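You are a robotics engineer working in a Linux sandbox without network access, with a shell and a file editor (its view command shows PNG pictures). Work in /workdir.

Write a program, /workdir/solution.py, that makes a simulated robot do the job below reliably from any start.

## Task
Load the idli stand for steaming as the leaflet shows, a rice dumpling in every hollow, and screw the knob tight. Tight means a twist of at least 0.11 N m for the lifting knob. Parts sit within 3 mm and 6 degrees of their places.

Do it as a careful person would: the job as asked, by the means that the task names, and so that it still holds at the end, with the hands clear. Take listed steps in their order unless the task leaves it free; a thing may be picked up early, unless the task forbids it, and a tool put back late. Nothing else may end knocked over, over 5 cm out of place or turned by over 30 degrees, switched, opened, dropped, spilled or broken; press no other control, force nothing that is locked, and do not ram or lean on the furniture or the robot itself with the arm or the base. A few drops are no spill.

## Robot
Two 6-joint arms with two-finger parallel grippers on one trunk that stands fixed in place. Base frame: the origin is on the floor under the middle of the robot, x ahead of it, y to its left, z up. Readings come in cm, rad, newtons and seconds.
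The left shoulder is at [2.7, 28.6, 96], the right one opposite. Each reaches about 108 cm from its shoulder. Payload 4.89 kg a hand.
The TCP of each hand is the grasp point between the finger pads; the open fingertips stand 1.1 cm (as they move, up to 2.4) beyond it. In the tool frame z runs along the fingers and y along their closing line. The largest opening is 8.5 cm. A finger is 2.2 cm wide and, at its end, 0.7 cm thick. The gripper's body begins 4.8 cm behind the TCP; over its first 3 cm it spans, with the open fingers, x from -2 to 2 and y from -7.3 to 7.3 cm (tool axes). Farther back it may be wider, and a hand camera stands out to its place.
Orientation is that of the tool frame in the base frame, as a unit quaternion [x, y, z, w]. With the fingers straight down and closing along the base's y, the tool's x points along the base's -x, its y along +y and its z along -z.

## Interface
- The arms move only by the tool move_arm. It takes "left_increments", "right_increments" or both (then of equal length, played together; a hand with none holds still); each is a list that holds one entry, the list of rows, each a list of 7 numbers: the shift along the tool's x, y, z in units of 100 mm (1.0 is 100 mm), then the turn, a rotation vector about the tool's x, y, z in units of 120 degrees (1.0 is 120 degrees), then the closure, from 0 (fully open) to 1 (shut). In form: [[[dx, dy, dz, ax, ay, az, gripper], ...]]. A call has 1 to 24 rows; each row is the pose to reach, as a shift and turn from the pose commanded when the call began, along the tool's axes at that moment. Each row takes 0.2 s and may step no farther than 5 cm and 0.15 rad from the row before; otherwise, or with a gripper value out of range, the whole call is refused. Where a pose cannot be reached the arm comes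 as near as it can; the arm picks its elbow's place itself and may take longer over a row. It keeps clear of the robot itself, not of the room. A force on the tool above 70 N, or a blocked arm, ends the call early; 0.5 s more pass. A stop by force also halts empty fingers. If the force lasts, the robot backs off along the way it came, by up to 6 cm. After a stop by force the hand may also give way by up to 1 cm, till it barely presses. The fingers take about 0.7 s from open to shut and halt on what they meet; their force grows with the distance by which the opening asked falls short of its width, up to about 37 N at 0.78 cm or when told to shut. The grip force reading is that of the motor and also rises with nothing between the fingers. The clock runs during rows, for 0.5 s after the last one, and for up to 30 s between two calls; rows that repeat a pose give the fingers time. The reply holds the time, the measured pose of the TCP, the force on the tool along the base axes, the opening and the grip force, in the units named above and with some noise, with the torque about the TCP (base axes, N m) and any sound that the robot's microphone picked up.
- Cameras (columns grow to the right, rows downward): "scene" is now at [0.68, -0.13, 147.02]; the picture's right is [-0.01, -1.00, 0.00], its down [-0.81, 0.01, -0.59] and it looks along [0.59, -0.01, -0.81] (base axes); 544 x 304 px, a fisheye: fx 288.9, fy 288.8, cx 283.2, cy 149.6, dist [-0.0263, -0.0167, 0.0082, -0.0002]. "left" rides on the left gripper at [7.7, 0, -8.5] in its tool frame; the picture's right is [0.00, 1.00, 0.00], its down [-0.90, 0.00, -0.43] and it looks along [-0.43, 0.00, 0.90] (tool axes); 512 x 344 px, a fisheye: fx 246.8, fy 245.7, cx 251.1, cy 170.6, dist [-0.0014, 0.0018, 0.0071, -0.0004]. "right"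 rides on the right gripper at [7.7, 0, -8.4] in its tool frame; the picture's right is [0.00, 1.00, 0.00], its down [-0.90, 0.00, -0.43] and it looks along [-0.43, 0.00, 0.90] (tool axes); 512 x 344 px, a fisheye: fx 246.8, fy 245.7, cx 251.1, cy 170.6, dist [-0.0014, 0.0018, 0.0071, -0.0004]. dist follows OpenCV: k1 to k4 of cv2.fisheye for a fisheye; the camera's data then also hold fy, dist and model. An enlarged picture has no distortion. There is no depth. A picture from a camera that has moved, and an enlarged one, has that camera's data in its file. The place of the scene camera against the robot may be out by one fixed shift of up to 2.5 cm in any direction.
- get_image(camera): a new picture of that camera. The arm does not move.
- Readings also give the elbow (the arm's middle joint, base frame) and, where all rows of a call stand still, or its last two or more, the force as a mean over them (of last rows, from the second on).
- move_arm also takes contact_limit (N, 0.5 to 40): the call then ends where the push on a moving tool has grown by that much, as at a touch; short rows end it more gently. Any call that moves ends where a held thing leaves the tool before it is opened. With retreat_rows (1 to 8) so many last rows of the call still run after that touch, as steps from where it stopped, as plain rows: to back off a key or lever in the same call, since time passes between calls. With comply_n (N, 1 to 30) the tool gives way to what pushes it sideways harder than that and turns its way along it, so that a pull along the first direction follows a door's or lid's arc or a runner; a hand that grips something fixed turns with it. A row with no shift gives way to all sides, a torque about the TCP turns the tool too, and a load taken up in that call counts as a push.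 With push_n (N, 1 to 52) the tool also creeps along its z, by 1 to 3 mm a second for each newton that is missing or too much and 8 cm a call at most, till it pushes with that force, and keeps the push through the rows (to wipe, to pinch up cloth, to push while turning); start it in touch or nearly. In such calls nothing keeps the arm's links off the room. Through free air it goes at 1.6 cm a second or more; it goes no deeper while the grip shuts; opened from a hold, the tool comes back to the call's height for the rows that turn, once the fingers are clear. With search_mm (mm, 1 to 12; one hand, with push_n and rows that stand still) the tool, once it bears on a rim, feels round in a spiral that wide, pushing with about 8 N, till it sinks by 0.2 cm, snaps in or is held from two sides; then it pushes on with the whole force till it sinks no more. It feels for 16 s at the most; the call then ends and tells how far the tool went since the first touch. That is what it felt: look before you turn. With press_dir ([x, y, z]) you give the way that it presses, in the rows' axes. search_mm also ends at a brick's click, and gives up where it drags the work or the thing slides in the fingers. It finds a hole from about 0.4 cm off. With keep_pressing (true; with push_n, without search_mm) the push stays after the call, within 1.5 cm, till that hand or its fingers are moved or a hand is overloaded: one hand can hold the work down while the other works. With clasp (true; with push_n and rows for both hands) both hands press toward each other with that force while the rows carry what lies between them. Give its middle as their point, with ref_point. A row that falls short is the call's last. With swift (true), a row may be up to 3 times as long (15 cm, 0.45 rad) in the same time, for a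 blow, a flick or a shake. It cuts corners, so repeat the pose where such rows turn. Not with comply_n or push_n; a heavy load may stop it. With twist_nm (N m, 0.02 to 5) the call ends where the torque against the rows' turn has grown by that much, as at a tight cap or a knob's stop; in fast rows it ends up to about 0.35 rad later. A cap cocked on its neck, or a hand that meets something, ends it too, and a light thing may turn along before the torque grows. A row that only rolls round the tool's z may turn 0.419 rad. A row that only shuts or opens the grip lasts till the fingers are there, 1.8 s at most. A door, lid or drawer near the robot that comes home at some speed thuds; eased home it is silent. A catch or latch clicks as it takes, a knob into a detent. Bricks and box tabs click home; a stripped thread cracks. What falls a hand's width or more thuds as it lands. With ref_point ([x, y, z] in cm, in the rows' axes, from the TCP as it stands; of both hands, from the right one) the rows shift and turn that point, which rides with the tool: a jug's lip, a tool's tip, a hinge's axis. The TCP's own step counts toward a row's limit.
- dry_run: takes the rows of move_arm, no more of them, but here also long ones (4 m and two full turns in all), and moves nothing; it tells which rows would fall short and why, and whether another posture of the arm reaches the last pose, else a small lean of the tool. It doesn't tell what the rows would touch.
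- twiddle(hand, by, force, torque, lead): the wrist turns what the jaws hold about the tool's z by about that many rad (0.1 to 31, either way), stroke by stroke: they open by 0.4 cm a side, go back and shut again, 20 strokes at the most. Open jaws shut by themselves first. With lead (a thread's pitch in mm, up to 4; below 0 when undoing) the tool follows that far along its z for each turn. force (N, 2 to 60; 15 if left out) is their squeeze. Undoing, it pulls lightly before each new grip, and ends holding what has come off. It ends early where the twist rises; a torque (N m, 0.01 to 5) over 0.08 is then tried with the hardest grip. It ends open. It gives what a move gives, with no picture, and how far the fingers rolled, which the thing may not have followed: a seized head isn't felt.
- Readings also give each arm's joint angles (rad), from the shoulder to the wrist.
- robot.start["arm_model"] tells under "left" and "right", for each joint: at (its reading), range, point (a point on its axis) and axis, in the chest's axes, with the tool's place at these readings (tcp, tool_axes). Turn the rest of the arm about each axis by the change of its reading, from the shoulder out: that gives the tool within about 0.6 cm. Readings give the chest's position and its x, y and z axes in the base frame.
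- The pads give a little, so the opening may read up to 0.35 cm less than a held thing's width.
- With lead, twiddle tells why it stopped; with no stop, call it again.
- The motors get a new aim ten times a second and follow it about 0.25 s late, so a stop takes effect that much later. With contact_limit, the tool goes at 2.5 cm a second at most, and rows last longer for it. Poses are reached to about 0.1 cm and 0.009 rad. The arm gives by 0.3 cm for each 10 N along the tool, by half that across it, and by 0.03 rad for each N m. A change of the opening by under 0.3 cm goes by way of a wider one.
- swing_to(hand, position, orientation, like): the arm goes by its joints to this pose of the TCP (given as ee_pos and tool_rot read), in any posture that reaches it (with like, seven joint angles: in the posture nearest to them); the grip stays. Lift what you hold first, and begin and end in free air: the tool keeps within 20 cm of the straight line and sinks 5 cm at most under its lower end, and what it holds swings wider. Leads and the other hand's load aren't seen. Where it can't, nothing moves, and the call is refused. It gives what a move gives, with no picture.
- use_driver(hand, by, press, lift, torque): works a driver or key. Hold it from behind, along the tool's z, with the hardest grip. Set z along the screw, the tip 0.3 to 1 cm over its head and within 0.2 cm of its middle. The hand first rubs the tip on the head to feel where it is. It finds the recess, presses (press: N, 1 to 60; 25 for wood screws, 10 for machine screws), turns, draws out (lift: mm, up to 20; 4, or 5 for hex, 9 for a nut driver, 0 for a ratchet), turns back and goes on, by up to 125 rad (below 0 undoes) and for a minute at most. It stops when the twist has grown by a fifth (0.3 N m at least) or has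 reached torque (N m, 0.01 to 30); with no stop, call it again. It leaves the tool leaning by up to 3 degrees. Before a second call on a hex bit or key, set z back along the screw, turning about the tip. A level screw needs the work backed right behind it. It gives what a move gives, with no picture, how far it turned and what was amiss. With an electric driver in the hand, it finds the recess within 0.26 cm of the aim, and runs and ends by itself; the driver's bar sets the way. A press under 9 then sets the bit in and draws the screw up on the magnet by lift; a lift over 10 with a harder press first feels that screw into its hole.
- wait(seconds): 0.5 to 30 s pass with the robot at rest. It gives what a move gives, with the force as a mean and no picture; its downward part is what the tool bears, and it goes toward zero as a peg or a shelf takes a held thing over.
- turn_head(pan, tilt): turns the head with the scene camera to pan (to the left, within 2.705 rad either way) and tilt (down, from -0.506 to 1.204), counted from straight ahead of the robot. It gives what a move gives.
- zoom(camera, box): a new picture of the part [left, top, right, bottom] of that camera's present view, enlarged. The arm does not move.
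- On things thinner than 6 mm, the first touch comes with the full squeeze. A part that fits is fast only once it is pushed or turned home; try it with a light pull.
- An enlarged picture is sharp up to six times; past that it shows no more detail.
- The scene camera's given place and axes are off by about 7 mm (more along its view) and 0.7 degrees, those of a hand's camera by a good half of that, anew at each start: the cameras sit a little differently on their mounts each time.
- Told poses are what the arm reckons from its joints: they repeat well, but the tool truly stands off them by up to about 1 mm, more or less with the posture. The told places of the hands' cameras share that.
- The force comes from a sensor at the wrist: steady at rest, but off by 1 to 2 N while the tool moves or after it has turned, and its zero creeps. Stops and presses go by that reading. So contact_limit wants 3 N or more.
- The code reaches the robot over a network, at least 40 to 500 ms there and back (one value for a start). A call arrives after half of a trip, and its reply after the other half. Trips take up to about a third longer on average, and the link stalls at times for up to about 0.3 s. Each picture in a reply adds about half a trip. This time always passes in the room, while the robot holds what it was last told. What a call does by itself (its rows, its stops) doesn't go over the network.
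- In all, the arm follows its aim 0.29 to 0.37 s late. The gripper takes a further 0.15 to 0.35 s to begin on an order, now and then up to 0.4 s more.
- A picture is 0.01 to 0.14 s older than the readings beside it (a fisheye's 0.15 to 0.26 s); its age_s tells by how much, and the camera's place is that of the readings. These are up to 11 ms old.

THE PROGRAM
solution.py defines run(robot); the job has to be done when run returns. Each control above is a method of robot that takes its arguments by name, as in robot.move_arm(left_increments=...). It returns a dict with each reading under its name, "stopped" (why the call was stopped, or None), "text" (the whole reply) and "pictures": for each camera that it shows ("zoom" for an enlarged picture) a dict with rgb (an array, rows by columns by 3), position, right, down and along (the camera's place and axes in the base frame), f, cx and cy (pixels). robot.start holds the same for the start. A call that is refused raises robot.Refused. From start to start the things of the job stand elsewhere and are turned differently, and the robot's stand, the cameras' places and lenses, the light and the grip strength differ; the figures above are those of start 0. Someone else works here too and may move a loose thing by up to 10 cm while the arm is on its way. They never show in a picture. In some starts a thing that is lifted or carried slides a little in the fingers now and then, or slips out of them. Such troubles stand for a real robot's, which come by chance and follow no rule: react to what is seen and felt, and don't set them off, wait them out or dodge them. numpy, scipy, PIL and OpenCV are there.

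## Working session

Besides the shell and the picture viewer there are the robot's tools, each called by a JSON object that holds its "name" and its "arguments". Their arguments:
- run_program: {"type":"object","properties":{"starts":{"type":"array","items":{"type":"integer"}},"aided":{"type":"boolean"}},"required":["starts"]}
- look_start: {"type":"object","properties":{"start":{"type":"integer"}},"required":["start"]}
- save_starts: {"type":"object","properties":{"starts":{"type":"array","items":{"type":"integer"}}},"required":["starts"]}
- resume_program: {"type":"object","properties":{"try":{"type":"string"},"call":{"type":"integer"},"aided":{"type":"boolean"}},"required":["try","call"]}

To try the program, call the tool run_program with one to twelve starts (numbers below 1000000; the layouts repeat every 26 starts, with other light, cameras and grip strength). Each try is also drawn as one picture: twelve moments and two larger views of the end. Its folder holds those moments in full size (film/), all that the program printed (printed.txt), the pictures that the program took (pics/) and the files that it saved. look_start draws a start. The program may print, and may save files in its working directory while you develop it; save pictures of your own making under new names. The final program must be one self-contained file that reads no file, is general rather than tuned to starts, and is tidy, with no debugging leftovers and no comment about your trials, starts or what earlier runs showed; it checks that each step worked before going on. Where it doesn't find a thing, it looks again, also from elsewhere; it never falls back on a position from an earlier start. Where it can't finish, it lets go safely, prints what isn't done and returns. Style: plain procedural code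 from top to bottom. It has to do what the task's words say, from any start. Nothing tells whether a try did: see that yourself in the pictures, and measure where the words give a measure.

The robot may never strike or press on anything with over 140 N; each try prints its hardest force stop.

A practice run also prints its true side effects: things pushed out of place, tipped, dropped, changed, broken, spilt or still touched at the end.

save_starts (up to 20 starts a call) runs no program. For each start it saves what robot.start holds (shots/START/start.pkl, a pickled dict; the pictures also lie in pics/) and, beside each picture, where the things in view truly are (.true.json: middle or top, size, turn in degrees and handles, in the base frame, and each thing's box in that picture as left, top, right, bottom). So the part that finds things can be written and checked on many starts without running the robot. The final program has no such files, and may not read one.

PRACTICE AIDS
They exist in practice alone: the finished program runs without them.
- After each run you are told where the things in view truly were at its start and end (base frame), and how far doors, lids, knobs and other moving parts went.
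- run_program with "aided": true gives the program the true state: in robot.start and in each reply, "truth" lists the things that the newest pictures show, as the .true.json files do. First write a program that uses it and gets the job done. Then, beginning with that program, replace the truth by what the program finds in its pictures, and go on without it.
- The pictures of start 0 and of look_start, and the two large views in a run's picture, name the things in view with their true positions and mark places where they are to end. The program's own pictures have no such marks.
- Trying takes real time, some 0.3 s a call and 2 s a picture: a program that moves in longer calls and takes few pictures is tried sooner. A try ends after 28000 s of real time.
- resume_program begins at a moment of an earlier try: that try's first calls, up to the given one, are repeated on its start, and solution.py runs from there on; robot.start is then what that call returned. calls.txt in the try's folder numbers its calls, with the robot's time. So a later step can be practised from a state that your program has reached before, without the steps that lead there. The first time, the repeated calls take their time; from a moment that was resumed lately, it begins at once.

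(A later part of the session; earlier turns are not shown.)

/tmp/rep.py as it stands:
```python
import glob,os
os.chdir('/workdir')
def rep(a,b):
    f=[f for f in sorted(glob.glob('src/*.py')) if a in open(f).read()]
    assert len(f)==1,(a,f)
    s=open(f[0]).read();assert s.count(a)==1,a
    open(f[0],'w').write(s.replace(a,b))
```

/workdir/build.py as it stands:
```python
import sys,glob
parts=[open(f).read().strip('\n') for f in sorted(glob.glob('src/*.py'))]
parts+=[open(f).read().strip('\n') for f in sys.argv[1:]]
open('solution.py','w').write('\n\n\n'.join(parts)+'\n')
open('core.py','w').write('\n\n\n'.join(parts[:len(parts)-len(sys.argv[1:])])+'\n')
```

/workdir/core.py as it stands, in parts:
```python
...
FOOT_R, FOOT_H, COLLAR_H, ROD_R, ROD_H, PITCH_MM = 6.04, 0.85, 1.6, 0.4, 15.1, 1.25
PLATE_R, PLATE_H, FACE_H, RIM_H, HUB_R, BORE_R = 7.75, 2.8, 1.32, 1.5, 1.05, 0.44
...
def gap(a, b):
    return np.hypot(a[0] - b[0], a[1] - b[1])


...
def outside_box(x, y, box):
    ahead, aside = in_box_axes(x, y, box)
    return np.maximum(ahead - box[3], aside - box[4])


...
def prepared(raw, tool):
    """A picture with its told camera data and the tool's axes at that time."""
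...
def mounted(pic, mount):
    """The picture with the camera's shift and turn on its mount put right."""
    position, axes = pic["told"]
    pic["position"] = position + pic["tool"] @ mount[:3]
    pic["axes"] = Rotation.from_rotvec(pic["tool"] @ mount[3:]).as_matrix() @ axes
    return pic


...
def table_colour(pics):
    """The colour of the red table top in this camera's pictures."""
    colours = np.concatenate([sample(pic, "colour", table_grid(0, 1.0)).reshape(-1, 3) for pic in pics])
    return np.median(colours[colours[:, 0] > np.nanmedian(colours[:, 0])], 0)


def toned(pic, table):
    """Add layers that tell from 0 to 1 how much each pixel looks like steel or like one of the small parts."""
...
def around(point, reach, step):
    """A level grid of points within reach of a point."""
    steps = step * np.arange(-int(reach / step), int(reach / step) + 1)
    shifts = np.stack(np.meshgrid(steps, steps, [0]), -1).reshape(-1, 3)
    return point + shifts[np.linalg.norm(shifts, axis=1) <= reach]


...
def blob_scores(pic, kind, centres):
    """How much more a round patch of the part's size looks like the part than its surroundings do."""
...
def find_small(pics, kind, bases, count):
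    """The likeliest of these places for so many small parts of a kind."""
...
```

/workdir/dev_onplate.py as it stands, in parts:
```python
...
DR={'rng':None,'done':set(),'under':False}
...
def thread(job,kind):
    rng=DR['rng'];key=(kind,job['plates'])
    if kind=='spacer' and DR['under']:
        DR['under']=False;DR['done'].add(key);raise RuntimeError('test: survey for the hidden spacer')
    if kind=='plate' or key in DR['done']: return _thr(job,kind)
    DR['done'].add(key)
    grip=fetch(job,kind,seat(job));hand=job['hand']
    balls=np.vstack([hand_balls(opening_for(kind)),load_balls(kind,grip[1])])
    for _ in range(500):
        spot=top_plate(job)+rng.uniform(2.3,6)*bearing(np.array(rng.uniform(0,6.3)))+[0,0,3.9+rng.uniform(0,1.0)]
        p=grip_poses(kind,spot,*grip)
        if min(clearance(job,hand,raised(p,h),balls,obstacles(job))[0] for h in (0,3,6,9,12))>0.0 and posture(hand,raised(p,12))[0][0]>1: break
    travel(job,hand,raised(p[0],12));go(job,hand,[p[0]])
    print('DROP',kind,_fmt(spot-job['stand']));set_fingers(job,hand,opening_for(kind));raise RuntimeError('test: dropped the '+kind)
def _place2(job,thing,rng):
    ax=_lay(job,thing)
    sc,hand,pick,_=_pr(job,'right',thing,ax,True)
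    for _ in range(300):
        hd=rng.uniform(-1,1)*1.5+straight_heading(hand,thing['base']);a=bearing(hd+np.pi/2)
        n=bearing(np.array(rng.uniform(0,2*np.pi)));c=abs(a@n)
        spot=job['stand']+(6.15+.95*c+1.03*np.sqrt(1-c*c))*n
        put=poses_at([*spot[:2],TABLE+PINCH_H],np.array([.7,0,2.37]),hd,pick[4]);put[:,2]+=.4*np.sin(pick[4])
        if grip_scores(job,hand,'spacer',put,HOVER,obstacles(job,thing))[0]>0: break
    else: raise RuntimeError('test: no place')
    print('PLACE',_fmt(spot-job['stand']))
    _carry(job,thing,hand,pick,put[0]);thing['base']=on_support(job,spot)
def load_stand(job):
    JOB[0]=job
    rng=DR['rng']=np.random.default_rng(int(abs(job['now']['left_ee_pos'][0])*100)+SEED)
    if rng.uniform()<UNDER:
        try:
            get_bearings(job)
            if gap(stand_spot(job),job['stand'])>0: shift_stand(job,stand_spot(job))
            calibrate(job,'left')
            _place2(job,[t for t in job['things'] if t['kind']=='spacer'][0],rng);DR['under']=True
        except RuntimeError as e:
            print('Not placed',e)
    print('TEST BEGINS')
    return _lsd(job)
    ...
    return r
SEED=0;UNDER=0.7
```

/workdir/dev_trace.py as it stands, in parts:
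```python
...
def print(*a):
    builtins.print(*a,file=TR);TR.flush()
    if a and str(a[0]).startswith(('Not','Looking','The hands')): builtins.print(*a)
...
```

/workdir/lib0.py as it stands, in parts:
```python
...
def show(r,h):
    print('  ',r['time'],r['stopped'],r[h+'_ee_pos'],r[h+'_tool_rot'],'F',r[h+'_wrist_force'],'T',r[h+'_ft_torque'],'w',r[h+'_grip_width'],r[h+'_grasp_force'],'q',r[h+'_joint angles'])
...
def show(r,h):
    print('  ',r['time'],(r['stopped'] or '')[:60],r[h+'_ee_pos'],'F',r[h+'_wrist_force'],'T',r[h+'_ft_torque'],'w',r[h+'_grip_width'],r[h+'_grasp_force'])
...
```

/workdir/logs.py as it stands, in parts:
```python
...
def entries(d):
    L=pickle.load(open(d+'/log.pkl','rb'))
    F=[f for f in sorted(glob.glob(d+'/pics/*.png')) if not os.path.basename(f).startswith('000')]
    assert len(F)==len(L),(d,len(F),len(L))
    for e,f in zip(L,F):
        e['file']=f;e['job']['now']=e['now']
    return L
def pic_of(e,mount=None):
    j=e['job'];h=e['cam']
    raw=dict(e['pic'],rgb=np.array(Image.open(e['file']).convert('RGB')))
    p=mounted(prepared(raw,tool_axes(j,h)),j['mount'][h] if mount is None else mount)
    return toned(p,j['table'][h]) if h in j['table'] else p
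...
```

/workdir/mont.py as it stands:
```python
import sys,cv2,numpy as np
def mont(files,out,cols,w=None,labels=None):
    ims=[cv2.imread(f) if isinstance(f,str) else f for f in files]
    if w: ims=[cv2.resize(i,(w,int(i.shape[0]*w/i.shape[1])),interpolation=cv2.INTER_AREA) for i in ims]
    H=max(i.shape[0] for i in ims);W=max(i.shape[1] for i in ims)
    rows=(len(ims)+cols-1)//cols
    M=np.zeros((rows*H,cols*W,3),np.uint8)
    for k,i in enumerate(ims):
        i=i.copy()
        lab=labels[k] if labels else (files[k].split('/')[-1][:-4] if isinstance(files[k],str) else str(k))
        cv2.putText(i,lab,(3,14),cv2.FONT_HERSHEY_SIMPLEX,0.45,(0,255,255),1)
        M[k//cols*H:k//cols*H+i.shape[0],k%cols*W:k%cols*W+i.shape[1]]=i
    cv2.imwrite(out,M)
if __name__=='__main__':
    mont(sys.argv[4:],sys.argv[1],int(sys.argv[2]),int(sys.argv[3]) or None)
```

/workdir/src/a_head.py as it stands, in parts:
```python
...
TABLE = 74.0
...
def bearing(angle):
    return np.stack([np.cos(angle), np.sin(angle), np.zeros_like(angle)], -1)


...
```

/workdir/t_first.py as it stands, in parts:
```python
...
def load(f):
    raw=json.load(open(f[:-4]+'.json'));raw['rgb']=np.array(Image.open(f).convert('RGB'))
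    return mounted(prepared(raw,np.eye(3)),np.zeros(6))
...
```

```bash
cd /workdir; for s in 85 86 87; do echo == $s; grep -E "DROP|PLACE|TRUE|find_small|search_stand|stand_up|shift_stand|Looking|plan_righting|Not |loaded|resting_pose|held spacer|held knob" runs/045_start$s/trace.txt | cut -c1-200; done
```

```text
== 85
  81.4 #47 shift_stand [ 87.  -10.5  74. ] -> None
 116.0 #66 resting_pose spacer -> 0.83 [ 73.5 -59.5  74. ] [0. 0. 1.]
   TRUE ([73.4, -59.3, 74.9], 0, -70.0) est [ 73.5 -59.5  74. ] [0. 0. 1.]
 155.6 #85 resting_pose spacer -> 0.81 [ 71.25 -47.75  74.4 ] [ 0.95 -0.31  0.  ]
   TRUE ([71.1, -47.6, 75.4], 90, -105.0) est [ 71.25 -47.75  74.4 ] [ 0.95 -0.31  0.  ]
PLACE [-7.19  1.37  0.  ]
Looking again, as test: survey for the hidden spacer.
 402.0 #209 resting_pose spacer -> 0.89 [71.25 -9.9  74.  ] [0. 0. 1.]
   TRUE ([71.2, -9.8, 74.9], 0, 179.0) est [71.25 -9.9  74.  ] [0. 0. 1.]
 402.0 #209 stand_up [71.25 -9.9  74.  ] -> True
 415.4 #218 resting_pose spacer -> 0.61 [79.6 -9.3 74. ] [0.5  0.87 0.  ]
   TRUE ([79.9, -9.3, 75.0], 90, 178.0) est [79.6 -9.3 74. ] [0.5  0.87 0.  ]
 445.2 #232 shift_stand [ 89.5 -18.5  74. ] -> None
 457.0 #241 resting_pose spacer -> 0.82 [80.  -9.3 74. ] [0. 1. 0.]
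   TRUE ([79.9, -9.3, 75.0], 90, 178.0) est [80.  -9.3 74. ] [0. 1. 0.]
   plan_righting 2.75 right [80.0 -7.8 76.67 h90 l-40] [73.3 -43.5 76.92 h-15 l50]
   plan_righting 2.71 left [80.0 -7.7 76.60 h-90 l45] [73.4 11.8 76.60 h30 l-45]
 495.6 #260 resting_pose spacer -> 0.83 [ 75.1 -44.1  74.4] [0. 0. 1.]
   TRUE ([75.0, -44.0, 75.3], 180, 53.0) est [ 75.1 -44.1  74.4] [0. 0. 1.]
 495.6 #260 stand_up [ 75.1 -44.1  74.4] -> True
      held spacer: ahead 0.06 side 0.06 up -0.02 tilt 0 yaw 158 w 1.96
DROP spacer [-5.48  2.31 10.59]
Looking again, as test: dropped the spacer.
   find_small 5 spacer ['[-6.   2.   7.8]']
   find_small 1 spacer ['[-7.75 -7.    0.  ]']
   find_small 1 spacer ['[-0.75 -6.5   0.  ]']
   find_small 1 spacer []
   find_small 1 spacer ['[-0.75  9.25  0.  ]']
   find_small 1 spacer []
 770.1 #398 resting_pose spacer -> 0.70 [ 83.85 -16.69  81.8 ] [0. 0. 1.]
   TRUE ([83.9, -16.6, 82.2], 177, 81.0) est [ 83.85 -16.69  81.8 ] [0. 0. 1.]
 770.1 #398 stand_up [ 83.85 -16.69  81.8 ] -> True
 770.1 #398 search_stand spacer -> None
      held spacer: ahead 0.50 side 0.10 up -0.52 tilt 177 yaw 133 w 2.07
Looking again, as the spacer did not go on the rod.
 888.5 #453 resting_pose spacer -> 0.89 [ 80.95 -14.8   74.  ] [0. 0. 1.]
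   TRUE ([80.8, -14.7, 74.9], 180, 87.0) est [ 80.95 -14.8   74.  ] [0. 0. 1.]
 888.5 #453 stand_up [ 80.95 -14.8   74.  ] -> True
      held spacer: ahead -0.11 side 0.00 up -0.01 tilt 180 yaw 111 w 1.96
DROP knob [-1.12  3.33 15.02]
Looking again, as test: dropped the knob.
   find_small 5 knob ['[-1.25  3.25 12.5 ]']
   find_small 1 knob []
   find_small 1 knob []
   find_small 1 knob []
   find_small 1 knob []
   find_small 1 knob []
1162.3 #590 resting_pose knob -> 0.78 [ 88.11 -15.43  86.5 ] [0. 0. 1.]
   TRUE ([88.2, -15.4, 87.9], 0, -41.0) est [ 88.11 -15.43  86.5 ] [0. 0. 1.]
1162.3 #590 stand_up [ 88.11 -15.43  86.5 ] -> True
1162.3 #590 search_stand knob -> None
      held knob: ahead 0.19 side 0.06 up -0.31 tilt 1 yaw -26 w 3.40
The stand is loaded, and the knob took a twist of 0.17 N m.
== 86
 102.8 #47 shift_stand [86.5 -9.5 74. ] -> None
 146.1 #66 resting_pose spacer -> 0.86 [ 69.8  -17.35  74.  ] [0. 0. 1.]
   TRUE ([69.6, -17.5, 74.9], 0, -129.0) est [ 69.8  -17.35  74.  ] [0. 0. 1.]
 196.7 #85 resting_pose spacer -> 0.81 [ 74.1 -41.9  74.4] [ 0.98 -0.21  0.  ]
   TRUE ([74.0, -41.9, 75.4], 90, -104.0) est [ 74.1 -41.9  74.4] [ 0.98 -0.21  0.  ]
PLACE [-7.26  1.38  0.  ]
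Looking again, as test: survey for the hidden spacer.
 485.2 #207 resting_pose spacer -> 0.87 [ 75.45 -27.65  74.  ] [0. 0. 1.]
   TRUE ([75.3, -27.8, 74.9], 0, -113.0) est [ 75.45 -27.65  74.  ] [0. 0. 1.]
 485.2 #207 stand_up [ 75.45 -27.65  74.  ] -> True
 502.3 #216 resting_pose spacer -> 0.68 [78.5  -7.85 74.  ] [0. 1. 0.]
   TRUE ([79.1, -7.9, 75.0], 90, -177.0) est [78.5  -7.85 74.  ] [0. 1. 0.]
 538.2 #230 shift_stand [ 89.  -16.5  74. ] -> None
 554.1 #239 resting_pose spacer -> 0.85 [79.25 -7.85 74.  ] [-0. -1.  0.]
   TRUE ([79.1, -7.9, 75.0], 90, -177.0) est [79.25 -7.85 74.  ] [-0. -1.  0.]
   plan_righting 2.71 right [79.2 -6.4 76.67 h90 l-40] [72.3 -41.5 76.92 h-15 l50]
   plan_righting 2.70 left [79.2 -6.2 76.60 h-90 l45] [73.4 10.8 76.60 h30 l-45]
 601.4 #258 resting_pose spacer -> 0.84 [ 74.2  -41.85  74.4 ] [0. 0. 1.]
   TRUE ([74.0, -41.9, 75.3], 0, 8.0) est [ 74.2  -41.85  74.4 ] [0. 0. 1.]
 601.4 #258 stand_up [ 74.2  -41.85  74.4 ] -> True
      held spacer: ahead -0.10 side 0.14 up -0.01 tilt 0 yaw -112 w 1.91
DROP spacer [-5.48  2.31 10.59]
Looking again, as test: dropped the spacer.
   find_small 5 spacer ['[-5.75  2.25  7.8 ]']
   find_small 1 spacer ['[-7.75 -6.25  0.  ]']
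   find_small 1 spacer []
   find_small 1 spacer []
   find_small 1 spacer ['[-1.    9.25  0.  ]']
   find_small 1 spacer []
 944.7 #409 resting_pose spacer -> 0.74 [ 83.16 -14.21  81.8 ] [0. 0. 1.]
   TRUE ([83.3, -14.2, 82.1], 3, 37.0) est [ 83.16 -14.21  81.8 ] [0. 0. 1.]
 944.7 #409 stand_up [ 83.16 -14.21  81.8 ] -> True
 944.7 #409 search_stand spacer -> None
      held spacer: ahead 0.45 side -0.00 up -0.58 tilt 3 yaw 67 w 1.91
DROP knob [-1.12  3.33 15.02]
Looking again, as test: dropped the knob.
1252.7 #536 resting_pose knob -> 0.64 [102.    4.6  74. ] [0.96 0.   0.29]
   TRUE ([83.2, -15.2, 87.9], 180, -164.0) est [102.    4.6  74. ] [0.96 0.   0.29]
   plan_righting -45.77 right [103.5 4.6 76.67 h0 l-40] [72.7 -41.7 77.11 h-15 l35]
   plan_righting -9.15 left [100.5 4.6 76.67 h0 l40] [72.8 5.5 76.75 h-150 l25]
1252.7 #536 stand_up [102.    4.6  74. ] -> True
Looking again, as no hand could get at the knob.
   TRUE ([83.2, -15.2, 87.9], 180, -164.0) est [99.6  6.3 74. ] None
1321.5 #567 stand_up [99.6  6.3 74. ] -> False
   find_small 5 knob ['[-7.   -0.75 12.5 ]']
   find_small 1 knob []
   find_small 1 knob []
   find_small 1 knob []
   find_small 1 knob []
   find_small 1 knob []
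1367.2 #587 resting_pose knob -> 0.79 [ 83.26 -15.17  86.5 ] [ 0.  0. -1.]
   TRUE ([83.2, -15.2, 87.9], 180, -164.0) est [ 83.26 -15.17  86.5 ] [ 0.  0. -1.]
   plan_righting 1.17 right [81.6 -14.6 89.02 h-18 l50] [75.4 -42.4 77.07 h-15 l-40]
   plan_righting 1.14 left [81.7 -14.3 89.02 h-30 l50] [73.4 11.4 76.67 h15 l-40]
1416.1 #606 resting_pose knob -> 0.67 [ 74.4 -41.9  74.4] [-0.98  0.21  0.  ]
   TRUE ([74.3, -41.9, 76.1], 90, -104.0) est [ 74.4 -41.9  74.4] [-0.98  0.21  0.  ]
   plan_righting 2.88 right [72.8 -41.6 77.00 h-12 l45] [73.2 -24.1 76.60 h-45 l-45]
   plan_righting -45.89 left [72.7 -41.5 76.92 h-12 l50] [73.4 11.4 76.67 h15 l-40]
1463.0 #625 resting_pose knob -> 0.72 [ 72.5  -23.25  74.  ] [0. 0. 1.]
   TRUE ([72.4, -23.3, 75.7], 0, -79.0) est [ 72.5  -23.25  74.  ] [0. 0. 1.]
1463.0 #625 stand_up [ 72.5  -23.25  74.  ] -> True
1463.0 #625 search_stand knob -> None
      held knob: ahead -0.20 side 0.07 up 0.03 tilt 0 yaw -82 w 3.36
The stand is loaded, and the knob took a twist of 0.16 N m.
== 87
Looking again, as the spacer slipped out of the fingers.
 288.4 #137 resting_pose spacer -> 0.83 [101.35 -42.5   74.  ] [-0.95 -0.31  0.  ]
   TRUE ([101.2, -42.7, 75.0], 90, -72.0) est [101.35 -42.5   74.  ] [-0.95 -0.31  0.  ]
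   plan_righting 2.75 right [99.9 -43.0 76.67 h18 l40] [78.9 -34.5 76.92 h60 l-50]
   plan_righting -45.89 left [102.9 -42.0 76.60 h18 l-45] [70.4 11.4 76.60 h-15 l45]
 331.9 #157 resting_pose spacer -> 0.92 [ 78.05 -35.9   74.4 ] [0. 0. 1.]
   TRUE ([77.9, -36.1, 75.3], 0, 37.0) est [ 78.05 -35.9   74.4 ] [0. 0. 1.]
 331.9 #157 stand_up [ 78.05 -35.9   74.4 ] -> True
 347.1 #166 resting_pose spacer -> 0.82 [ 95.5 -43.1  74. ] [0. 0. 1.]
   TRUE ([95.4, -43.3, 74.9], 0, -131.0) est [ 95.5 -43.1  74. ] [0. 0. 1.]
 347.1 #166 stand_up [ 95.5 -43.1  74. ] -> True
      held spacer: ahead -0.05 side 0.01 up -0.08 tilt 1 yaw 43 w 2.07
Looking again, as the spacer slipped out of the fingers.
 586.6 #278 resting_pose spacer -> 0.76 [100.35 -46.35  74.  ] [-0.74  0.67  0.  ]
   TRUE ([100.3, -46.6, 75.0], 90, 47.0) est [100.35 -46.35  74.  ] [-0.74  0.67  0.  ]
   plan_righting -4.43 right [99.1 -45.3 76.60 h-42 l45] [79.2 -36.9 77.00 h45 l-45]
   plan_righting -9.26 right [100.2 -46.5 78.10 h48 l20] [72.2 -4.6 77.96 h60 l5]
   plan_righting -45.76 left [101.6 -47.4 76.60 h-42 l-45] [70.4 11.4 76.60 h-15 l45]
   plan_righting -44.72 left [100.7 -46.0 77.96 h48 l5] [72.2 4.6 77.96 h-60 l5]
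Looking again, as the fingers did not get hold of the spacer.
 661.2 #316 resting_pose spacer -> 0.77 [100.35 -46.35  74.  ] [-0.74  0.67  0.  ]
   TRUE ([100.3, -46.6, 75.0], 90, 47.0) est [100.35 -46.35  74.  ] [-0.74  0.67  0.  ]
   plan_righting -3.66 right [99.1 -45.3 76.60 h-42 l45] [79.2 -36.9 77.00 h45 l-45]
   plan_righting -9.26 right [100.2 -46.5 78.10 h48 l20] [72.2 -4.6 77.96 h60 l5]
   plan_righting -45.76 left [101.6 -47.4 76.60 h-42 l-45] [70.4 11.4 76.60 h-15 l45]
   plan_righting -44.72 left [100.7 -46.0 77.96 h48 l5] [72.2 4.6 77.96 h-60 l5]
Looking again, as the spacer slipped out of the fingers.
 739.7 #356 resting_pose spacer -> 0.81 [109.7 -36.9  74. ] [0.95 0.31 0.  ]
   TRUE ([109.4, -37.2, 75.0], 90, 104.0) est [109.7 -36.9  74. ] [0.95 0.31 0.  ]
   plan_righting 2.76 right [108.0 -37.4 76.52 h18 l50] [79.3 -38.7 77.07 h-30 l-40]
   plan_righting -45.88 left [111.2 -36.4 76.60 h18 l-45] [70.4 11.4 76.60 h-15 l45]
 779.9 #375 resting_pose spacer -> 0.86 [ 78.   -37.75  74.4 ] [0. 0. 1.]
   TRUE ([77.9, -37.9, 75.3], 0, 38.0) est [ 78.   -37.75  74.4 ] [0. 0. 1.]
 779.9 #375 stand_up [ 78.   -37.75  74.4 ] -> True
      held spacer: ahead -0.06 side 0.03 up -0.07 tilt 0 yaw 45 w 2.07
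Looking again, as the fingers did not get hold of the plate.
Looking again, as the plate slipped out of the fingers.
DROP knob [-2.15  5.5  15.72]
Looking again, as test: dropped the knob.
   TRUE ([83.0, -7.6, 87.7], 3, -46.0) est [ 62.1 -19.8  74. ] None
1202.8 #570 stand_up [ 62.1 -19.8  74. ] -> False
   find_small 5 knob ['[-2.   6.5 12.5]']
   find_small 1 knob []
   find_small 1 knob []
   find_small 1 knob []
   find_small 1 knob []
   find_small 1 knob []
1247.0 #591 resting_pose knob -> 0.59 [82.41 -7.6  86.5 ] [-0.74  0.67  0.  ]
   TRUE ([83.0, -7.6, 87.7], 3, -46.0) est [82.41 -7.6  86.5 ] [-0.74  0.67  0.  ]
   plan_righting 2.51 right [81.1 -6.4 89.02 h-42 l50] [79.3 -38.7 77.07 h-30 l-40]
   plan_righting 2.62 left [81.2 -6.5 89.10 h-42 l45] [73.4 11.8 76.60 h30 l-45]
1299.0 #611 resting_pose knob -> 0.73 [72.35 11.35 74.  ] [0.87 0.5  0.  ]
   TRUE ([72.2, 11.3, 75.7], 90, -60.0) est [72.35 11.35 74.  ] [0.87 0.5  0.  ]
   plan_righting 1.45 right [72.3 11.3 76.50 h-60 l0] [72.0 -5.0 76.50 h75 l0]
   plan_righting 2.79 left [73.8 12.2 76.60 h30 l-45] [70.4 5.4 76.60 h-15 l45]
1341.6 #630 resting_pose knob -> 0.78 [71.6   5.15 74.  ] [0. 0. 1.]
   TRUE ([71.5, 5.1, 75.7], 0, -27.0) est [71.6   5.15 74.  ] [0. 0. 1.]
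1341.6 #630 stand_up [71.6   5.15 74.  ] -> True
1341.6 #630 search_stand knob -> None
      held knob: ahead -0.17 side -0.02 up -0.02 tilt 0 yaw -53 w 3.36
The stand is loaded, and the knob took a twist of 0.17 N m.
```

```bash
cd /workdir; python3 build.py; cat > /tmp/c.py <<'EOF'
import sys;sys.path.insert(0,'/workdir')
from logs import *
from mont import mont
L=entries('runs/045_start86')
F=[e for e in L if e['tag']=='examine' and 525<e['n']<=536 and 'zoom' in e['file']]
S=[e for e in L if e['tag']=='search_stand'][:5]
mont([e['file'] for e in F+S],'/tmp/show.png',4,384,labels=[str(e['n']) for e in F+S])
print(F[0]['job']['leaflet'],[t for t in F[0]['truth'] if 'leaf' in t['name']])
# single-view ring search on pictures in which a spacer lies under the rim
for d in ('045_start85','045_start86'):
    L=entries('runs/'+d)
    for e in L:
        j=e['job']
        if j['plates']==1 and j['spacers']==0 and not j['held'] and e['tag'] in('inspect_stand','close_pictures','fill_hollow') and j['shifts']<2:
            ring=around(j['stand'],PLATE_R+3,.25);ring=ring[gap(ring.T,j['stand'])>FOOT_R+.5]
            p=pic_of(e);r=find_small([p],'spacer',ring,1)
            print(d,e['n'],e['tag'],(p['position']-j['stand']).round(),[(b-j['stand']).round(1) for b in r])
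EOF
python3 /tmp/c.py
cat > /tmp/d.py <<'EOF'
import sys,json;sys.path.insert(0,'/workdir')
from core import *
from PIL import Image
import glob,os
r='runs/043_start3004'
F=[f for f in sorted(glob.glob(r+'/pics/*.json')) if not os.path.basename(f).startswith('000')]
P=[c for c in (l.split() for l in open(r+'/calls.txt')) if c[3] in('get_image','zoom')]
D={int(c[0]):f for f,c in zip(F,P)}
def pic(n):
    raw=json.load(open(D[n]));raw['rgb']=np.array(Image.open(D[n][:-4]+'png').convert('RGB'));return mounted(prepared(raw,np.eye(3)),np.zeros(6))
tab=table_colour([pic(n) for n in(5,6,7)]);st=np.array([78.6,-20.1,74])
ring=around(st,PLATE_R+3,.25);ring=ring[gap(ring.T,st)>FOOT_R+.5]
for n in(108,110,118,253,255,263,277,285):
    p=toned(pic(n),tab);print(n,(p['position']-st).round(),[(b-st).round(1) for b in find_small([p],'spacer',ring,1)],np.nanmax(blob_scores(p,'spacer',ring+[0,0,1.1])).round(2))
EOF
python3 /tmp/d.py
```

```text
[np.float64(110.59999999999981), np.float64(-9.599999999998857), np.float64(0.0), 9.65, 21.0] [{'name': 'leaflet', 'centre': [110.2, -9.7, 87.3], 'size': [42.0, 19.3, 26.5], 'yaw': -90.0, 'tilt': 0, 'foot_top_z': [74.0, 100.5]}]
045_start85 148 fill_hollow [-7. 11. 25.] [array([-7.5,  1.5,  0. ])]
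045_start85 163 fill_hollow [ -2. -13.  25.] []
045_start85 177 fill_hollow [-15.  -3.  25.] [array([-7. ,  1.5,  0. ])]
045_start85 180 inspect_stand [-16.  -4.  29.] [array([-7. ,  1.5,  0. ])]
045_start85 182 inspect_stand [ -9. -14.  29.] []
045_start85 184 close_pictures [-28. -13.  33.] [array([-7. ,  1.8,  0. ])]
045_start85 186 close_pictures [ -2. -11.  33.] []
045_start85 188 close_pictures [ -2. -36.  33.] []
045_start85 190 close_pictures [-28. -35.  33.] [array([-7.2,  1.5,  0. ])]
045_start85 193 close_pictures [-27.  20.  33.] [array([-7.2,  1.2,  0. ])]
045_start85 195 close_pictures [-3. 21. 33.] []
045_start85 197 close_pictures [-3. 41. 33.] []
045_start85 199 close_pictures [-29.  41.  33.] [array([-7.2,  1.8,  0. ])]
045_start86 146 fill_hollow [-8. 10. 25.] [array([-8. ,  1.5,  0. ])]
045_start86 161 fill_hollow [  1. -13.  25.] []
045_start86 175 fill_hollow [-14.  -4.  25.] [array([-7.8,  1.5,  0. ])]
045_start86 178 inspect_stand [-16.  -4.  29.] [array([-7.2,  1.5,  0. ])]
045_start86 180 inspect_stand [ -9. -14.  29.] [array([-8. ,  1.8,  0. ])]
045_start86 182 close_pictures [-27. -14.  33.] [array([-7.2,  1.8,  0. ])]
045_start86 184 close_pictures [ -1. -12.  33.] []
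045_start86 186 close_pictures [ -1. -37.  33.] []
045_start86 188 close_pictures [-26. -36.  33.] [array([-7.2,  2.5,  0. ])]
045_start86 191 close_pictures [-27.  18.  33.] [array([-7.2,  1.8,  0. ])]
045_start86 193 close_pictures [-2. 19. 33.] []
045_start86 195 close_pictures [-1. 39. 33.] []
045_start86 197 close_pictures [-27.  39.  33.] [array([-7.8,  2.2,  0. ])]
108 [-17.  -2.  29.] [] 0.06
110 [-10. -13.  29.] [array([ 0. , -7.2,  0. ])] 0.27
118 [-19. -25.  33.] [array([ 0.5, -7.2,  0. ])] 0.61
253 [-17.  -2.  33.] [] 0.02
255 [-10. -13.  33.] [array([ 0. , -7.2,  0. ])] 0.43
263 [-19. -25.  33.] [array([ 0.5, -7.5,  0. ])] 0.7
277 [-10. -13.  33.] [array([ 0. , -7.2,  0. ])] 0.41
285 [-19. -25.  33.] [array([ 0.5, -7.5,  0. ])] 0.68
```

View /tmp/show.png

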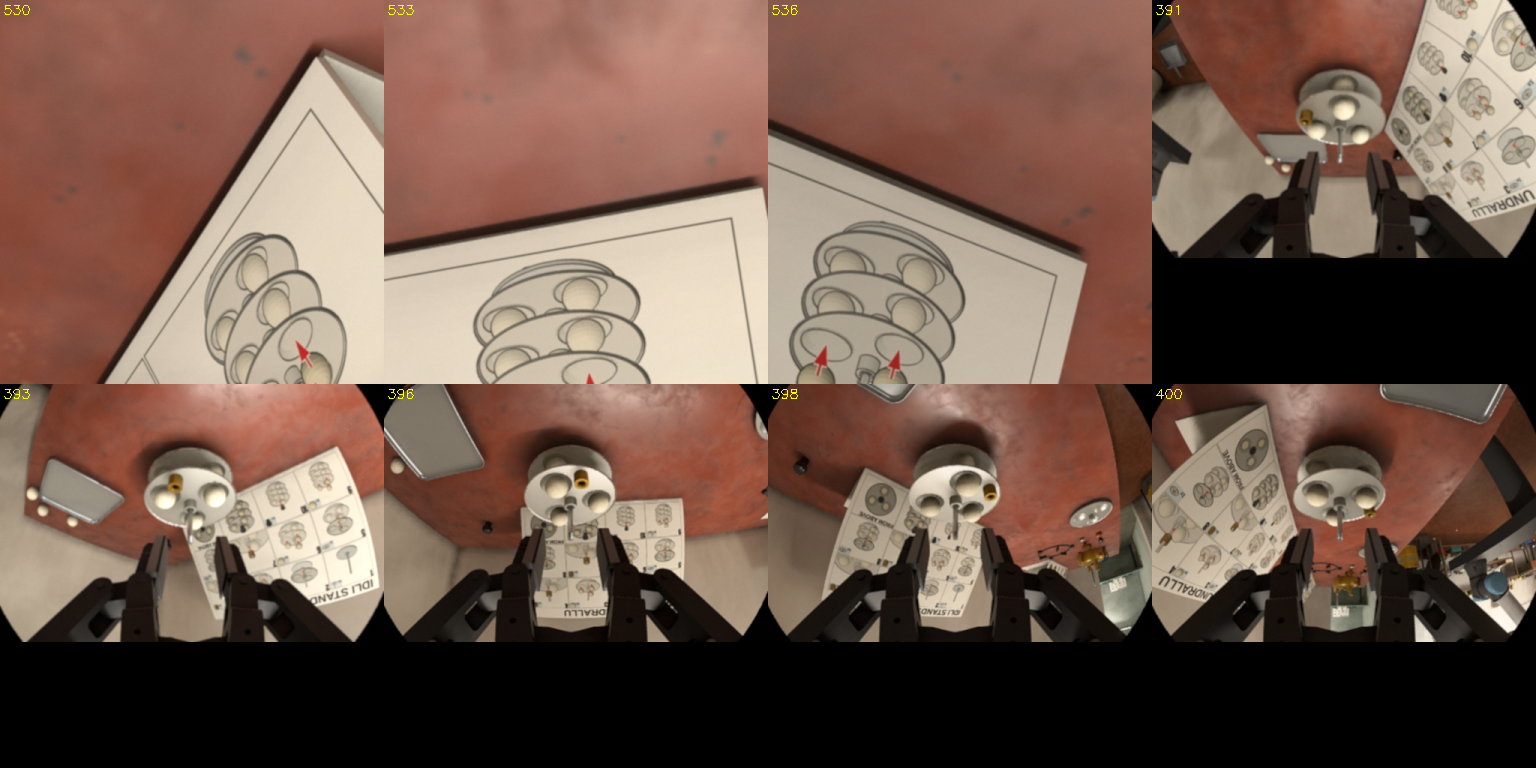

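```bash
cd /workdir && cat > /tmp/e4.py <<'EOF'
import sys;sys.path.insert(0,'/tmp')
from rep import rep
rep('''        if quality > 0.46:
''','''        if quality > 0.46 and (job["leaflet"] is None or outside_box(*base[:2], job["leaflet"]) > 0):
''')
rep('''        if axis is not None and axis[2] > 0.9:
''','''        if axis is not None and axis[2] > 0.9 and thing["base"][2] < TABLE + 1:
''')
rep('''"""If a spacer or the knob has fallen over, put it upright on a free spot. Tells whether it was there at all."""''',
'''"""If a spacer or the knob has fallen over or on a plate, put it upright on a free spot. Tells if it was there."""''')
EOF
python3 /tmp/e4.py; python3 build.py; python3 lint.py | tail -1
python3 - <<'EOF'
s=open('/workdir/dev_onplate.py').read()
s=s.replace("DR['under']=False;DR['done'].add(key);raise","DR['under']=False;raise")
s=s.replace("n=bearing(np.array(rng.uniform(0,2*np.pi)))","n=bearing(np.array(rng.uniform(*ARC[int(job['stand'][0]>80)])))")
s=s.replace("SEED=0;UNDER=0.7","""SEED=1;UNDER=1;ARC=[(-.2,.5),(-1.6,-.9)]
_ns=next_step
def next_step(job):
    if job['spacers']: job['twist']=9;return
    _ns(job)""")
s=s.replace("int(abs(job['now']['left_ee_pos'][0])*100)+SEED","int(job['now']['pictures']['scene']['rgb'].sum())%100000")
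open('/workdir/dev_onplate2.py','w').write(s)
EOF
python3 build.py dev_trace.py dev_place.py dev_onplate2.py
```

```text
unused set() long [] lines 1532
```

{"name": "run_program", "arguments": {"starts": [3004,88], "aided": true}}

```text
start 3004: the program ran to its end; ended at 716 s after 373 calls; force stops 0; side effects: none; picture: runs/046_start3004/film.png
truly, at the start (base frame, cm): stand foot middle [78.6, -20.1, 81.5], turned -11.0 degrees; idli plate middle [70.3, 1.1, 75.4], turned -91.0 degrees; rice dumpling middle [71.3, -43.2, 76.1], turned -163.0 degrees; rice dumpling middle [68.9, -54.3, 76.1], turned -105.0 degrees; rice dumpling middle [94.5, -31.1, 75.7], turned -143.0 degrees; brass spacer middle [72.6, -31.5, 74.9], turned 112.0 degrees; idli plate middle [91.1, 25.1, 75.4], turned 79.0 degrees; rice dumpling middle [94.8, -44.8, 75.7], turned 86.0 degrees; rice dumpling middle [88.1, -64.0, 75.7], turned 91.0 degrees; rice dumpling middle [65.8, -31.7, 75.7], turned -47.0 degrees; brass spacer middle [104.4, -41.6, 74.9], turned 102.0 degrees; idli plate middle [89.2, -0.9, 75.4], turned 96.0 degrees; rice dumpling middle [90.7, -16.0, 75.7], turned 46.0 degrees; rice dumpling middle [94.9, -53.5, 75.7], turned -134.0 degrees; rice dumpling middle [66.4, -23.8, 75.7], turned -40.0 degrees; lifting knob middle [104.7, -46.8, 75.7], turned -80.0 degrees
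truly, at the end (base frame, cm): stand foot middle [71.4, -20.5, 81.5], turned -10.0 degrees; idli plate middle [70.3, 1.1, 75.4], turned -91.0 degrees; rice dumpling middle [71.3, -43.3, 76.1], turned -163.0 degrees; rice dumpling middle [68.9, -54.4, 76.1], turned -105.0 degrees; rice dumpling middle [94.5, -31.1, 75.7], turned -143.0 degrees; brass spacer middle [71.4, -20.6, 79.3], turned 176.0 degrees; idli plate middle [91.1, 25.1, 75.4], turned 79.0 degrees; rice dumpling middle [94.8, -44.8, 75.7], turned 86.0 degrees; rice dumpling middle [88.1, -64.0, 75.7], turned 91.0 degrees; rice dumpling middle [67.4, -22.1, 77.6], turned -38.0 degrees; brass spacer middle [83.1, -9.0, 74.9], turned 22.0 degrees; idli plate middle [71.5, -20.5, 77.0], turned 53.0 degrees; rice dumpling middle [75.0, -23.4, 77.6], turned 121.0 degrees; rice dumpling middle [94.9, -53.5, 75.7], turned -134.0 degrees; rice dumpling middle [72.0, -16.1, 77.6], turned -70.0 degrees; lifting knob middle [104.7, -46.8, 75.7], turned -80.0 degrees
Looking again, as test: survey for the hidden spacer.
Looking again, as test: dropped the spacer.

start 88: the program ran to its end; ended at 2072 s after 942 calls; force stops 0; side effects: none; picture: runs/046_start88/film.png
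truly, at the start (base frame, cm): stand foot middle [83.9, -9.4, 81.5], turned -86.0 degrees; idli plate middle [76.7, 11.0, 75.4], turned -112.0 degrees; rice dumpling middle [68.8, -20.4, 75.7], turned -106.0 degrees; rice dumpling middle [81.0, -56.6, 75.7], turned 161.0 degrees; rice dumpling middle [107.8, -38.0, 75.7], turned 147.0 degrees; brass spacer middle [81.5, -21.9, 74.9], turned -16.0 degrees; idli plate middle [78.4, 37.9, 75.4], turned 76.0 degrees; rice dumpling middle [97.2, -34.2, 75.7], turned -70.0 degrees; rice dumpling middle [72.8, -3.3, 75.7], turned -126.0 degrees; rice dumpling middle [73.4, -50.3, 75.7], turned 42.0 degrees; idli plate middle [101.7, 26.9, 75.4], turned -36.0 degrees; rice dumpling middle [70.1, -9.8, 75.7], turned 63.0 degrees; rice dumpling middle [84.9, -40.3, 76.1], turned 25.0 degrees; rice dumpling middle [95.3, -12.9, 75.7], turned 63.0 degrees; lifting knob middle [94.2, -40.5, 75.7], turned 33.0 degrees; steel tray middle [79.5, -37.0, 74.7], turned -90.0 degrees
truly, at the end (base frame, cm): stand foot middle [83.5, -2.4, 81.5], turned -88.0 degrees; idli plate middle [83.5, -2.4, 77.0], turned -69.0 degrees; rice dumpling middle [68.8, -20.4, 75.7], turned -106.0 degrees; rice dumpling middle [81.0, -56.6, 75.7], turned 161.0 degrees; rice dumpling middle [107.8, -38.0, 75.7], turned 147.0 degrees; brass spacer middle [77.0, -35.9, 75.3], turned 113.0 degrees; idli plate middle [78.4, 37.9, 75.4], turned 76.0 degrees; rice dumpling middle [97.2, -34.2, 75.7], turned -70.0 degrees; rice dumpling middle [87.1, -5.0, 77.6], turned -69.0 degrees; rice dumpling middle [73.4, -50.3, 75.7], turned 42.0 degrees; brass spacer middle [82.0, -5.1, 77.7], turned 51.0 degrees; idli plate middle [101.7, 26.9, 75.4], turned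 -36.0 degrees; rice dumpling middle [79.4, -3.8, 77.6], turned 59.0 degrees; rice dumpling middle [84.9, -40.3, 76.1], turned 25.0 degrees; rice dumpling middle [84.1, 2.0, 77.6], turned 20.0 degrees; lifting knob middle [94.2, -40.5, 75.7], turned 33.0 degrees
Looking again, as test: survey for the hidden spacer.
Looking again, as test: dropped the spacer.
Looking again, as the fingers did not get hold of the spacer.
Looking again, as the fingers did not get hold of the spacer.
Looking again, as the fingers did not get hold of the spacer.
Looking again, as the fingers did not get hold of the spacer.
Looking again, as the fingers did not get hold of the spacer.
Not done, as the fingers did not get hold of the spacer. The knob is not tight, and the stand holds 1 of 3 plates, 3 of 9 dumplings, 0 of 2 spacers, 0 of 1 knobs.
```

```bash
cd /workdir && python3 build.py; for s in 3004 88; do echo == $s; grep -E "DROP|PLACE|TRUE|find_small 5|search_stand|stand_up|shift_stand|Looking|plan_righting|Not |loaded|resting_pose|held spacer|held knob|send|take_hold right spacer" runs/046_start$s/trace.txt | cut -c1-170 | head -75; done; cat > /tmp/c.py <<'EOF'
import sys;sys.path.insert(0,'/workdir')
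from logs import *
from mont import mont
L=entries('runs/046_start88')
F=[e for e in L if e['tag']=='examine' and 'zoom' in e['file'] and any(t['base'][2]>76 for t in e['job']['things'] if t['kind']=='spacer')]
F=F[:6]+F[-3:]
mont([e['file'] for e in F],'/tmp/show.png',3,384,labels=[str(e['n']) for e in F])
EOF
python3 /tmp/c.py
```

```text
== 3004
  85.7 #50 resting_pose spacer -> 0.87 [104.6  -41.65  74.  ] [0. 0. 1.]
   TRUE ([104.4, -41.6, 74.9], 0, 102.0) est [104.6  -41.65  74.  ] [0. 0. 1.]
 103.6 #55 take_hold right spacer [102.8 -41.5 76.52 h-6 l50] -> None
 112.9 #58 send right -> stopped in row 9 (right hand): contact
 127.4 #69 resting_pose spacer -> 0.86 [ 78.1  -42.85  74.4 ] [-0.74  0.67  0.  ]
   TRUE ([78.0, -42.9, 75.4], 90, 45.0) est [ 78.1  -42.85  74.4 ] [-0.74  0.67  0.  ]
PLACE [6.42 3.42 0.  ]
 140.0 #74 take_hold right spacer [78.4 -42.5 77.96 h48 l5] -> None
 217.8 #112 send left -> stopped in row 16 (left hand): contact
Looking again, as test: survey for the hidden spacer.
 367.5 #190 resting_pose spacer -> 0.90 [ 72.75 -31.4   74.  ] [0. 0. 1.]
   TRUE ([72.6, -31.5, 74.9], 0, 112.0) est [ 72.75 -31.4   74.  ] [0. 0. 1.]
 367.5 #190 stand_up [ 72.75 -31.4   74.  ] -> True
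   TRUE ([85.0, -16.6, 75.0], 90, -50.0) est [ 85.5 -16.2  74. ] None
 402.3 #208 send right -> stopped in row 6 (right hand): contact
 410.7 #214 shift_stand [ 68.5 -23.   74. ] -> None
 422.7 #223 resting_pose spacer -> 0.87 [ 85.1  -16.45  74.  ] [0.74 0.67 0.  ]
   TRUE ([85.0, -16.6, 75.0], 90, -50.0) est [ 85.1  -16.45  74.  ] [0.74 0.67 0.  ]
   plan_righting 2.63 right [83.9 -17.5 76.60 h-138 l-45] [74.4 -49.6 77.00 h-15 l45]
   plan_righting 1.59 left [84.4 -15.7 76.75 h-48 l25] [79.8 -11.7 76.66 h-60 l10]
 443.0 #229 take_hold right spacer [83.9 -17.5 76.60 h-138 l-45] -> None
 454.5 #233 send right -> stopped in row 9 (right hand): contact
 469.2 #244 resting_pose spacer -> 0.86 [ 76.1 -50.   74.4] [0. 0. 1.]
   TRUE ([76.0, -50.1, 75.3], 0, 99.0) est [ 76.1 -50.   74.4] [0. 0. 1.]
 469.2 #244 stand_up [ 76.1 -50.   74.4] -> True
 482.9 #250 take_hold right spacer [75.9 -50.0 77.24 h-17 l27] -> None
DROP spacer [-4.87 -2.92  5.86]
Looking again, as test: dropped the spacer.
 545.9 #287 resting_pose spacer -> 0.84 [ 62.9 -32.3  74. ] [0.74 0.67 0.  ]
   TRUE ([62.7, -32.4, 75.0], 90, 136.0) est [ 62.9 -32.3  74. ] [0.74 0.67 0.  ]
 566.2 #295 send right -> stopped in row 6 (right hand): contact
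 574.6 #301 shift_stand [ 71.5 -20.5  74. ] -> None
 587.9 #310 resting_pose spacer -> 0.81 [ 62.9 -32.3  74. ] [0.67 0.74 0.  ]
   TRUE ([62.7, -32.4, 75.0], 90, 136.0) est [ 62.9 -32.3  74. ] [0.67 0.74 0.  ]
   plan_righting 2.81 right [61.7 -33.6 76.52 h48 l50] [75.4 -46.4 77.07 h-15 l-40]
   plan_righting 4.12 right [63.3 -32.6 77.96 h-42 l5] [74.1 -46.5 77.96 h-75 l5]
   plan_righting -3.66 left [62.6 -32.0 76.66 h-42 l10] [83.7 -6.5 76.71 h-60 l15]
   plan_righting 4.11 left [62.9 -32.3 78.07 h-42 l15] [83.1 10.5 77.96 h-75 l5]
 604.0 #315 take_hold right spacer [63.3 -32.6 77.96 h-42 l5] -> None
 611.4 #318 send right -> stopped in row 8 (right hand): contact
 624.8 #329 resting_pose spacer -> 0.80 [ 74.18 -45.77  74.4 ] [0.98 0.21 0.  ]
   TRUE ([73.9, -45.8, 75.4], 90, 105.0) est [ 74.18 -45.77  74.4 ] [0.98 0.21 0.  ]
   plan_righting 2.85 right [75.8 -45.4 77.00 h12 l-45] [81.4 -9.0 76.60 h0 l45]
   plan_righting -45.83 left [75.8 -45.4 77.00 h12 l-45] [81.4 11.4 76.60 h-15 l45]
 640.3 #334 take_hold right spacer [75.8 -45.4 77.00 h12 l-45] -> None
 649.4 #337 send right -> stopped in row 8 (right hand): contact
 663.7 #348 resting_pose spacer -> 0.88 [83.15 -9.   74.  ] [0. 0. 1.]
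   TRUE ([83.1, -9.0, 74.9], 0, 22.0) est [83.15 -9.   74.  ] [0. 0. 1.]
 663.7 #348 stand_up [83.15 -9.   74.  ] -> True
 678.8 #357 resting_pose spacer -> 0.85 [ 72.8 -31.4  74. ] [0. 0. 1.]
   TRUE ([72.6, -31.5, 74.9], 0, 112.0) est [ 72.8 -31.4  74. ] [0. 0. 1.]
 678.8 #357 stand_up [ 72.8 -31.4  74. ] -> True
 694.2 #363 take_hold right spacer [72.6 -31.4 76.84 h-58 l27] -> None
      held spacer: ahead -0.13 side -0.00 up -0.02 tilt 0 yaw 169 w 2.03
 706.9 #368 send right -> stopped in row 13 (right hand): contact
The stand is loaded, and the knob took a twist of 9.00 N m.
== 88
 104.0 #50 resting_pose spacer -> 0.94 [ 81.4 -21.8  74. ] [0. 0. 1.]
   TRUE ([81.5, -21.9, 74.9], 0, -16.0) est [ 81.4 -21.8  74. ] [0. 0. 1.]
 124.6 #55 take_hold right spacer [79.9 -22.0 76.67 h6 l40] -> None
 135.0 #58 send right -> stopped in row 8 (right hand): contact
 153.1 #69 resting_pose spacer -> 0.80 [ 75.85 -18.75  74.  ] [-0.67  0.74  0.  ]
   TRUE ([76.0, -19.0, 75.0], 90, -135.0) est [ 75.85 -18.75  74.  ] [-0.67  0.74  0.  ]
PLACE [ 2.57 -7.1   0.  ]
 167.8 #74 take_hold right spacer [76.2 -18.4 77.96 h42 l5] -> None
 177.0 #77 send right -> stopped in row 8 (right hand): contact
 251.5 #112 send left -> stopped in row 2 (left hand): contact
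 268.1 #114 send left -> stopped in row 8 (left hand): contact
Looking again, as test: survey for the hidden spacer.
 444.3 #192 resting_pose spacer -> 0.91 [ 93.4  -27.55  74.  ] [0. 0. 1.]
   TRUE ([93.4, -27.7, 74.9], 0, 41.0) est [ 93.4  -27.55  74.  ] [0. 0. 1.]
 444.3 #192 stand_up [ 93.4  -27.55  74.  ] -> True
   TRUE ([86.4, -16.3, 75.0], 90, 153.0) est [63.  35.4 74. ] None
 465.6 #202 stand_up [63.  35.4 74. ] -> False
   find_small 5 spacer []
 510.2 #223 resting_pose spacer -> 0.50 [ 86.14 -16.42  74.  ] [0.5  0.87 0.  ]
   TRUE ([86.4, -16.3, 75.0], 90, 153.0) est [ 86.14 -16.42  74.  ] [0.5  0.87 0.  ]
 535.0 #231 send right -> stopped in row 7 (right hand): contact
 544.8 #237 shift_stand [83.5 -2.5 74. ] -> None
 560.6 #246 resting_pose spacer -> 0.82 [ 86.29 -16.17  74.  ] [0.41 0.91 0.  ]
   TRUE ([86.4, -16.3, 75.0], 90, 153.0) est [ 86.29 -16.17  74.  ] [0.41 0.91 0.  ]
   plan_righting 2.75 right [85.6 -17.7 76.60 h66 l45] [78.2 -37.1 77.00 h-45 l-45]
   plan_righting 1.61 left [85.4 -15.8 76.75 h-24 l25] [78.0 11.0 76.50 h-75 l0]
 576.9 #251 take_hold right spacer [85.6 -17.7 76.60 h66 l45] -> None
 588.1 #254 send right -> stopped in row 9 (right hand): contact
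 606.2 #265 resting_pose spacer -> 0.87 [ 76.9  -35.75  74.4 ] [0. 0. 1.]
   TRUE ([77.0, -35.9, 75.3], 0, 113.0) est [ 76.9  -35.75  74.4 ] [0. 0. 1.]
 606.2 #265 stand_up [ 76.9  -35.75  74.4 ] -> True
 606.2 #265 search_stand spacer -> None
 621.8 #271 take_hold right spacer [93.0 -27.6 76.84 h1 l27] -> None
DROP spacer [-1.9  -2.79  5.8 ]
Looking again, as test: dropped the spacer.
 696.5 #308 resting_pose spacer -> 0.89 [ 76.9  -35.85  74.4 ] [0. 0. 1.]
   TRUE ([77.0, -35.9, 75.3], 0, 113.0) est [ 76.9  -35.85  74.4 ] [0. 0. 1.]
 696.5 #308 stand_up [ 76.9  -35.85  74.4 ] -> True
   TRUE ([81.9, -5.1, 77.7], 0, 51.0) est [63.3 34.5 74. ] None
 717.6 #318 stand_up [63.3 34.5 74. ] -> False
 733.5 #327 resting_pose spacer -> 0.31 [64.7  36.25 74.  ] [-0.95 -0.31  0.  ]
   TRUE ([81.9, -5.1, 77.7], 0, 51.0) est [63.  36.9 74. ] None
 733.5 #327 stand_up [63.  36.9 74. ] -> False
   find_small 5 spacer ['[-1.5  -2.75  3.1 ]']
 782.3 #349 resting_pose spacer -> 0.80 [81.75 -5.02 77.1 ] [0. 0. 1.]
   TRUE ([81.9, -5.1, 77.7], 0, 51.0) est [81.75 -5.02 77.1 ] [0. 0. 1.]
   plan_righting 2.64 right [81.0 -4.9 79.84 h-12 l20] [78.2 -19.0 76.74 h0 l20]
   plan_righting -94.83 right [81.5 -5.4 77.96 h-126 l5] [72.5 -11.9 77.96 h15 l5]
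   plan_righting 2.65 left [81.0 -4.9 79.84 h-12 l20] [71.2 11.2 76.74 h-15 l20]
   plan_righting -94.82 left [81.3 -5.1 77.96 h-168 l5] [72.5 10.9 77.96 h-15 l5]
 803.5 #354 send left -> stopped in row 6 (left hand): contact
Looking again, as the fingers did not get hold of the spacer.
 878.4 #389 resting_pose spacer -> 0.88 [ 76.9  -35.85  74.4 ] [0. 0. 1.]
   TRUE ([77.0, -35.9, 75.3], 0, 113.0) est [ 76.9  -35.85  74.4 ] [0. 0. 1.]
 878.4 #389 stand_up [ 76.9  -35.85  74.4 ] -> True
   TRUE ([81.9, -5.1, 77.7], 0, 51.0) est [63.  34.8 74. ] None
 899.4 #399 stand_up [63.  34.8 74. ] -> False
   TRUE ([81.9, -5.1, 77.7], 0, 51.0) est [63.  32.4 74. ] None
 915.8 #408 stand_up [63.  32.4 74. ] -> False
   TRUE ([81.9, -5.1, 77.7], 0, 51.0) est [63.   8.4 74. ] None
 932.5 #417 stand_up [63.   8.4 74. ] -> False
   TRUE ([81.9, -5.1, 77.7], 0, 51.0) est [62.7 37.5 74. ] None
 947.8 #426 stand_up [62.7 37.5 74. ] -> False
   find_small 5 spacer ['[-1.5  -2.75  3.1 ]']
 994.6 #448 resting_pose spacer -> 0.82 [81.74 -5.04 77.1 ] [0. 0. 1.]
   TRUE ([81.9, -5.1, 77.7], 0, 51.0) est [81.74 -5.04 77.1 ] [0. 0. 1.]
   plan_righting 2.64 right [81.0 -4.9 79.84 h-12 l20] [84.2 -19.0 76.74 h0 l20]
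   plan_righting -94.83 right [81.4 -5.4 77.96 h-126 l5] [72.5 -11.9 77.96 h15 l5]
   plan_righting 2.69 left [81.0 -4.9 79.84 h-12 l20] [77.2 11.2 76.74 h-15 l20]
   plan_righting -94.81 left [81.3 -5.1 77.96 h-168 l5] [78.5 10.9 77.96 h-15 l5]
1016.7 #453 send left -> stopped in row 5 (left hand): contact
Looking again, as the fingers did not get hold of the spacer.
1091.7 #488 resting_pose spacer -> 0.89 [ 76.95 -35.85  74.4 ] [0. 0. 1.]
   TRUE ([77.0, -35.9, 75.3], 0, 113.0) est [ 76.95 -35.85  74.4 ] [0. 0. 1.]
1091.7 #488 stand_up [ 76.95 -35.85  74.4 ] -> True
```

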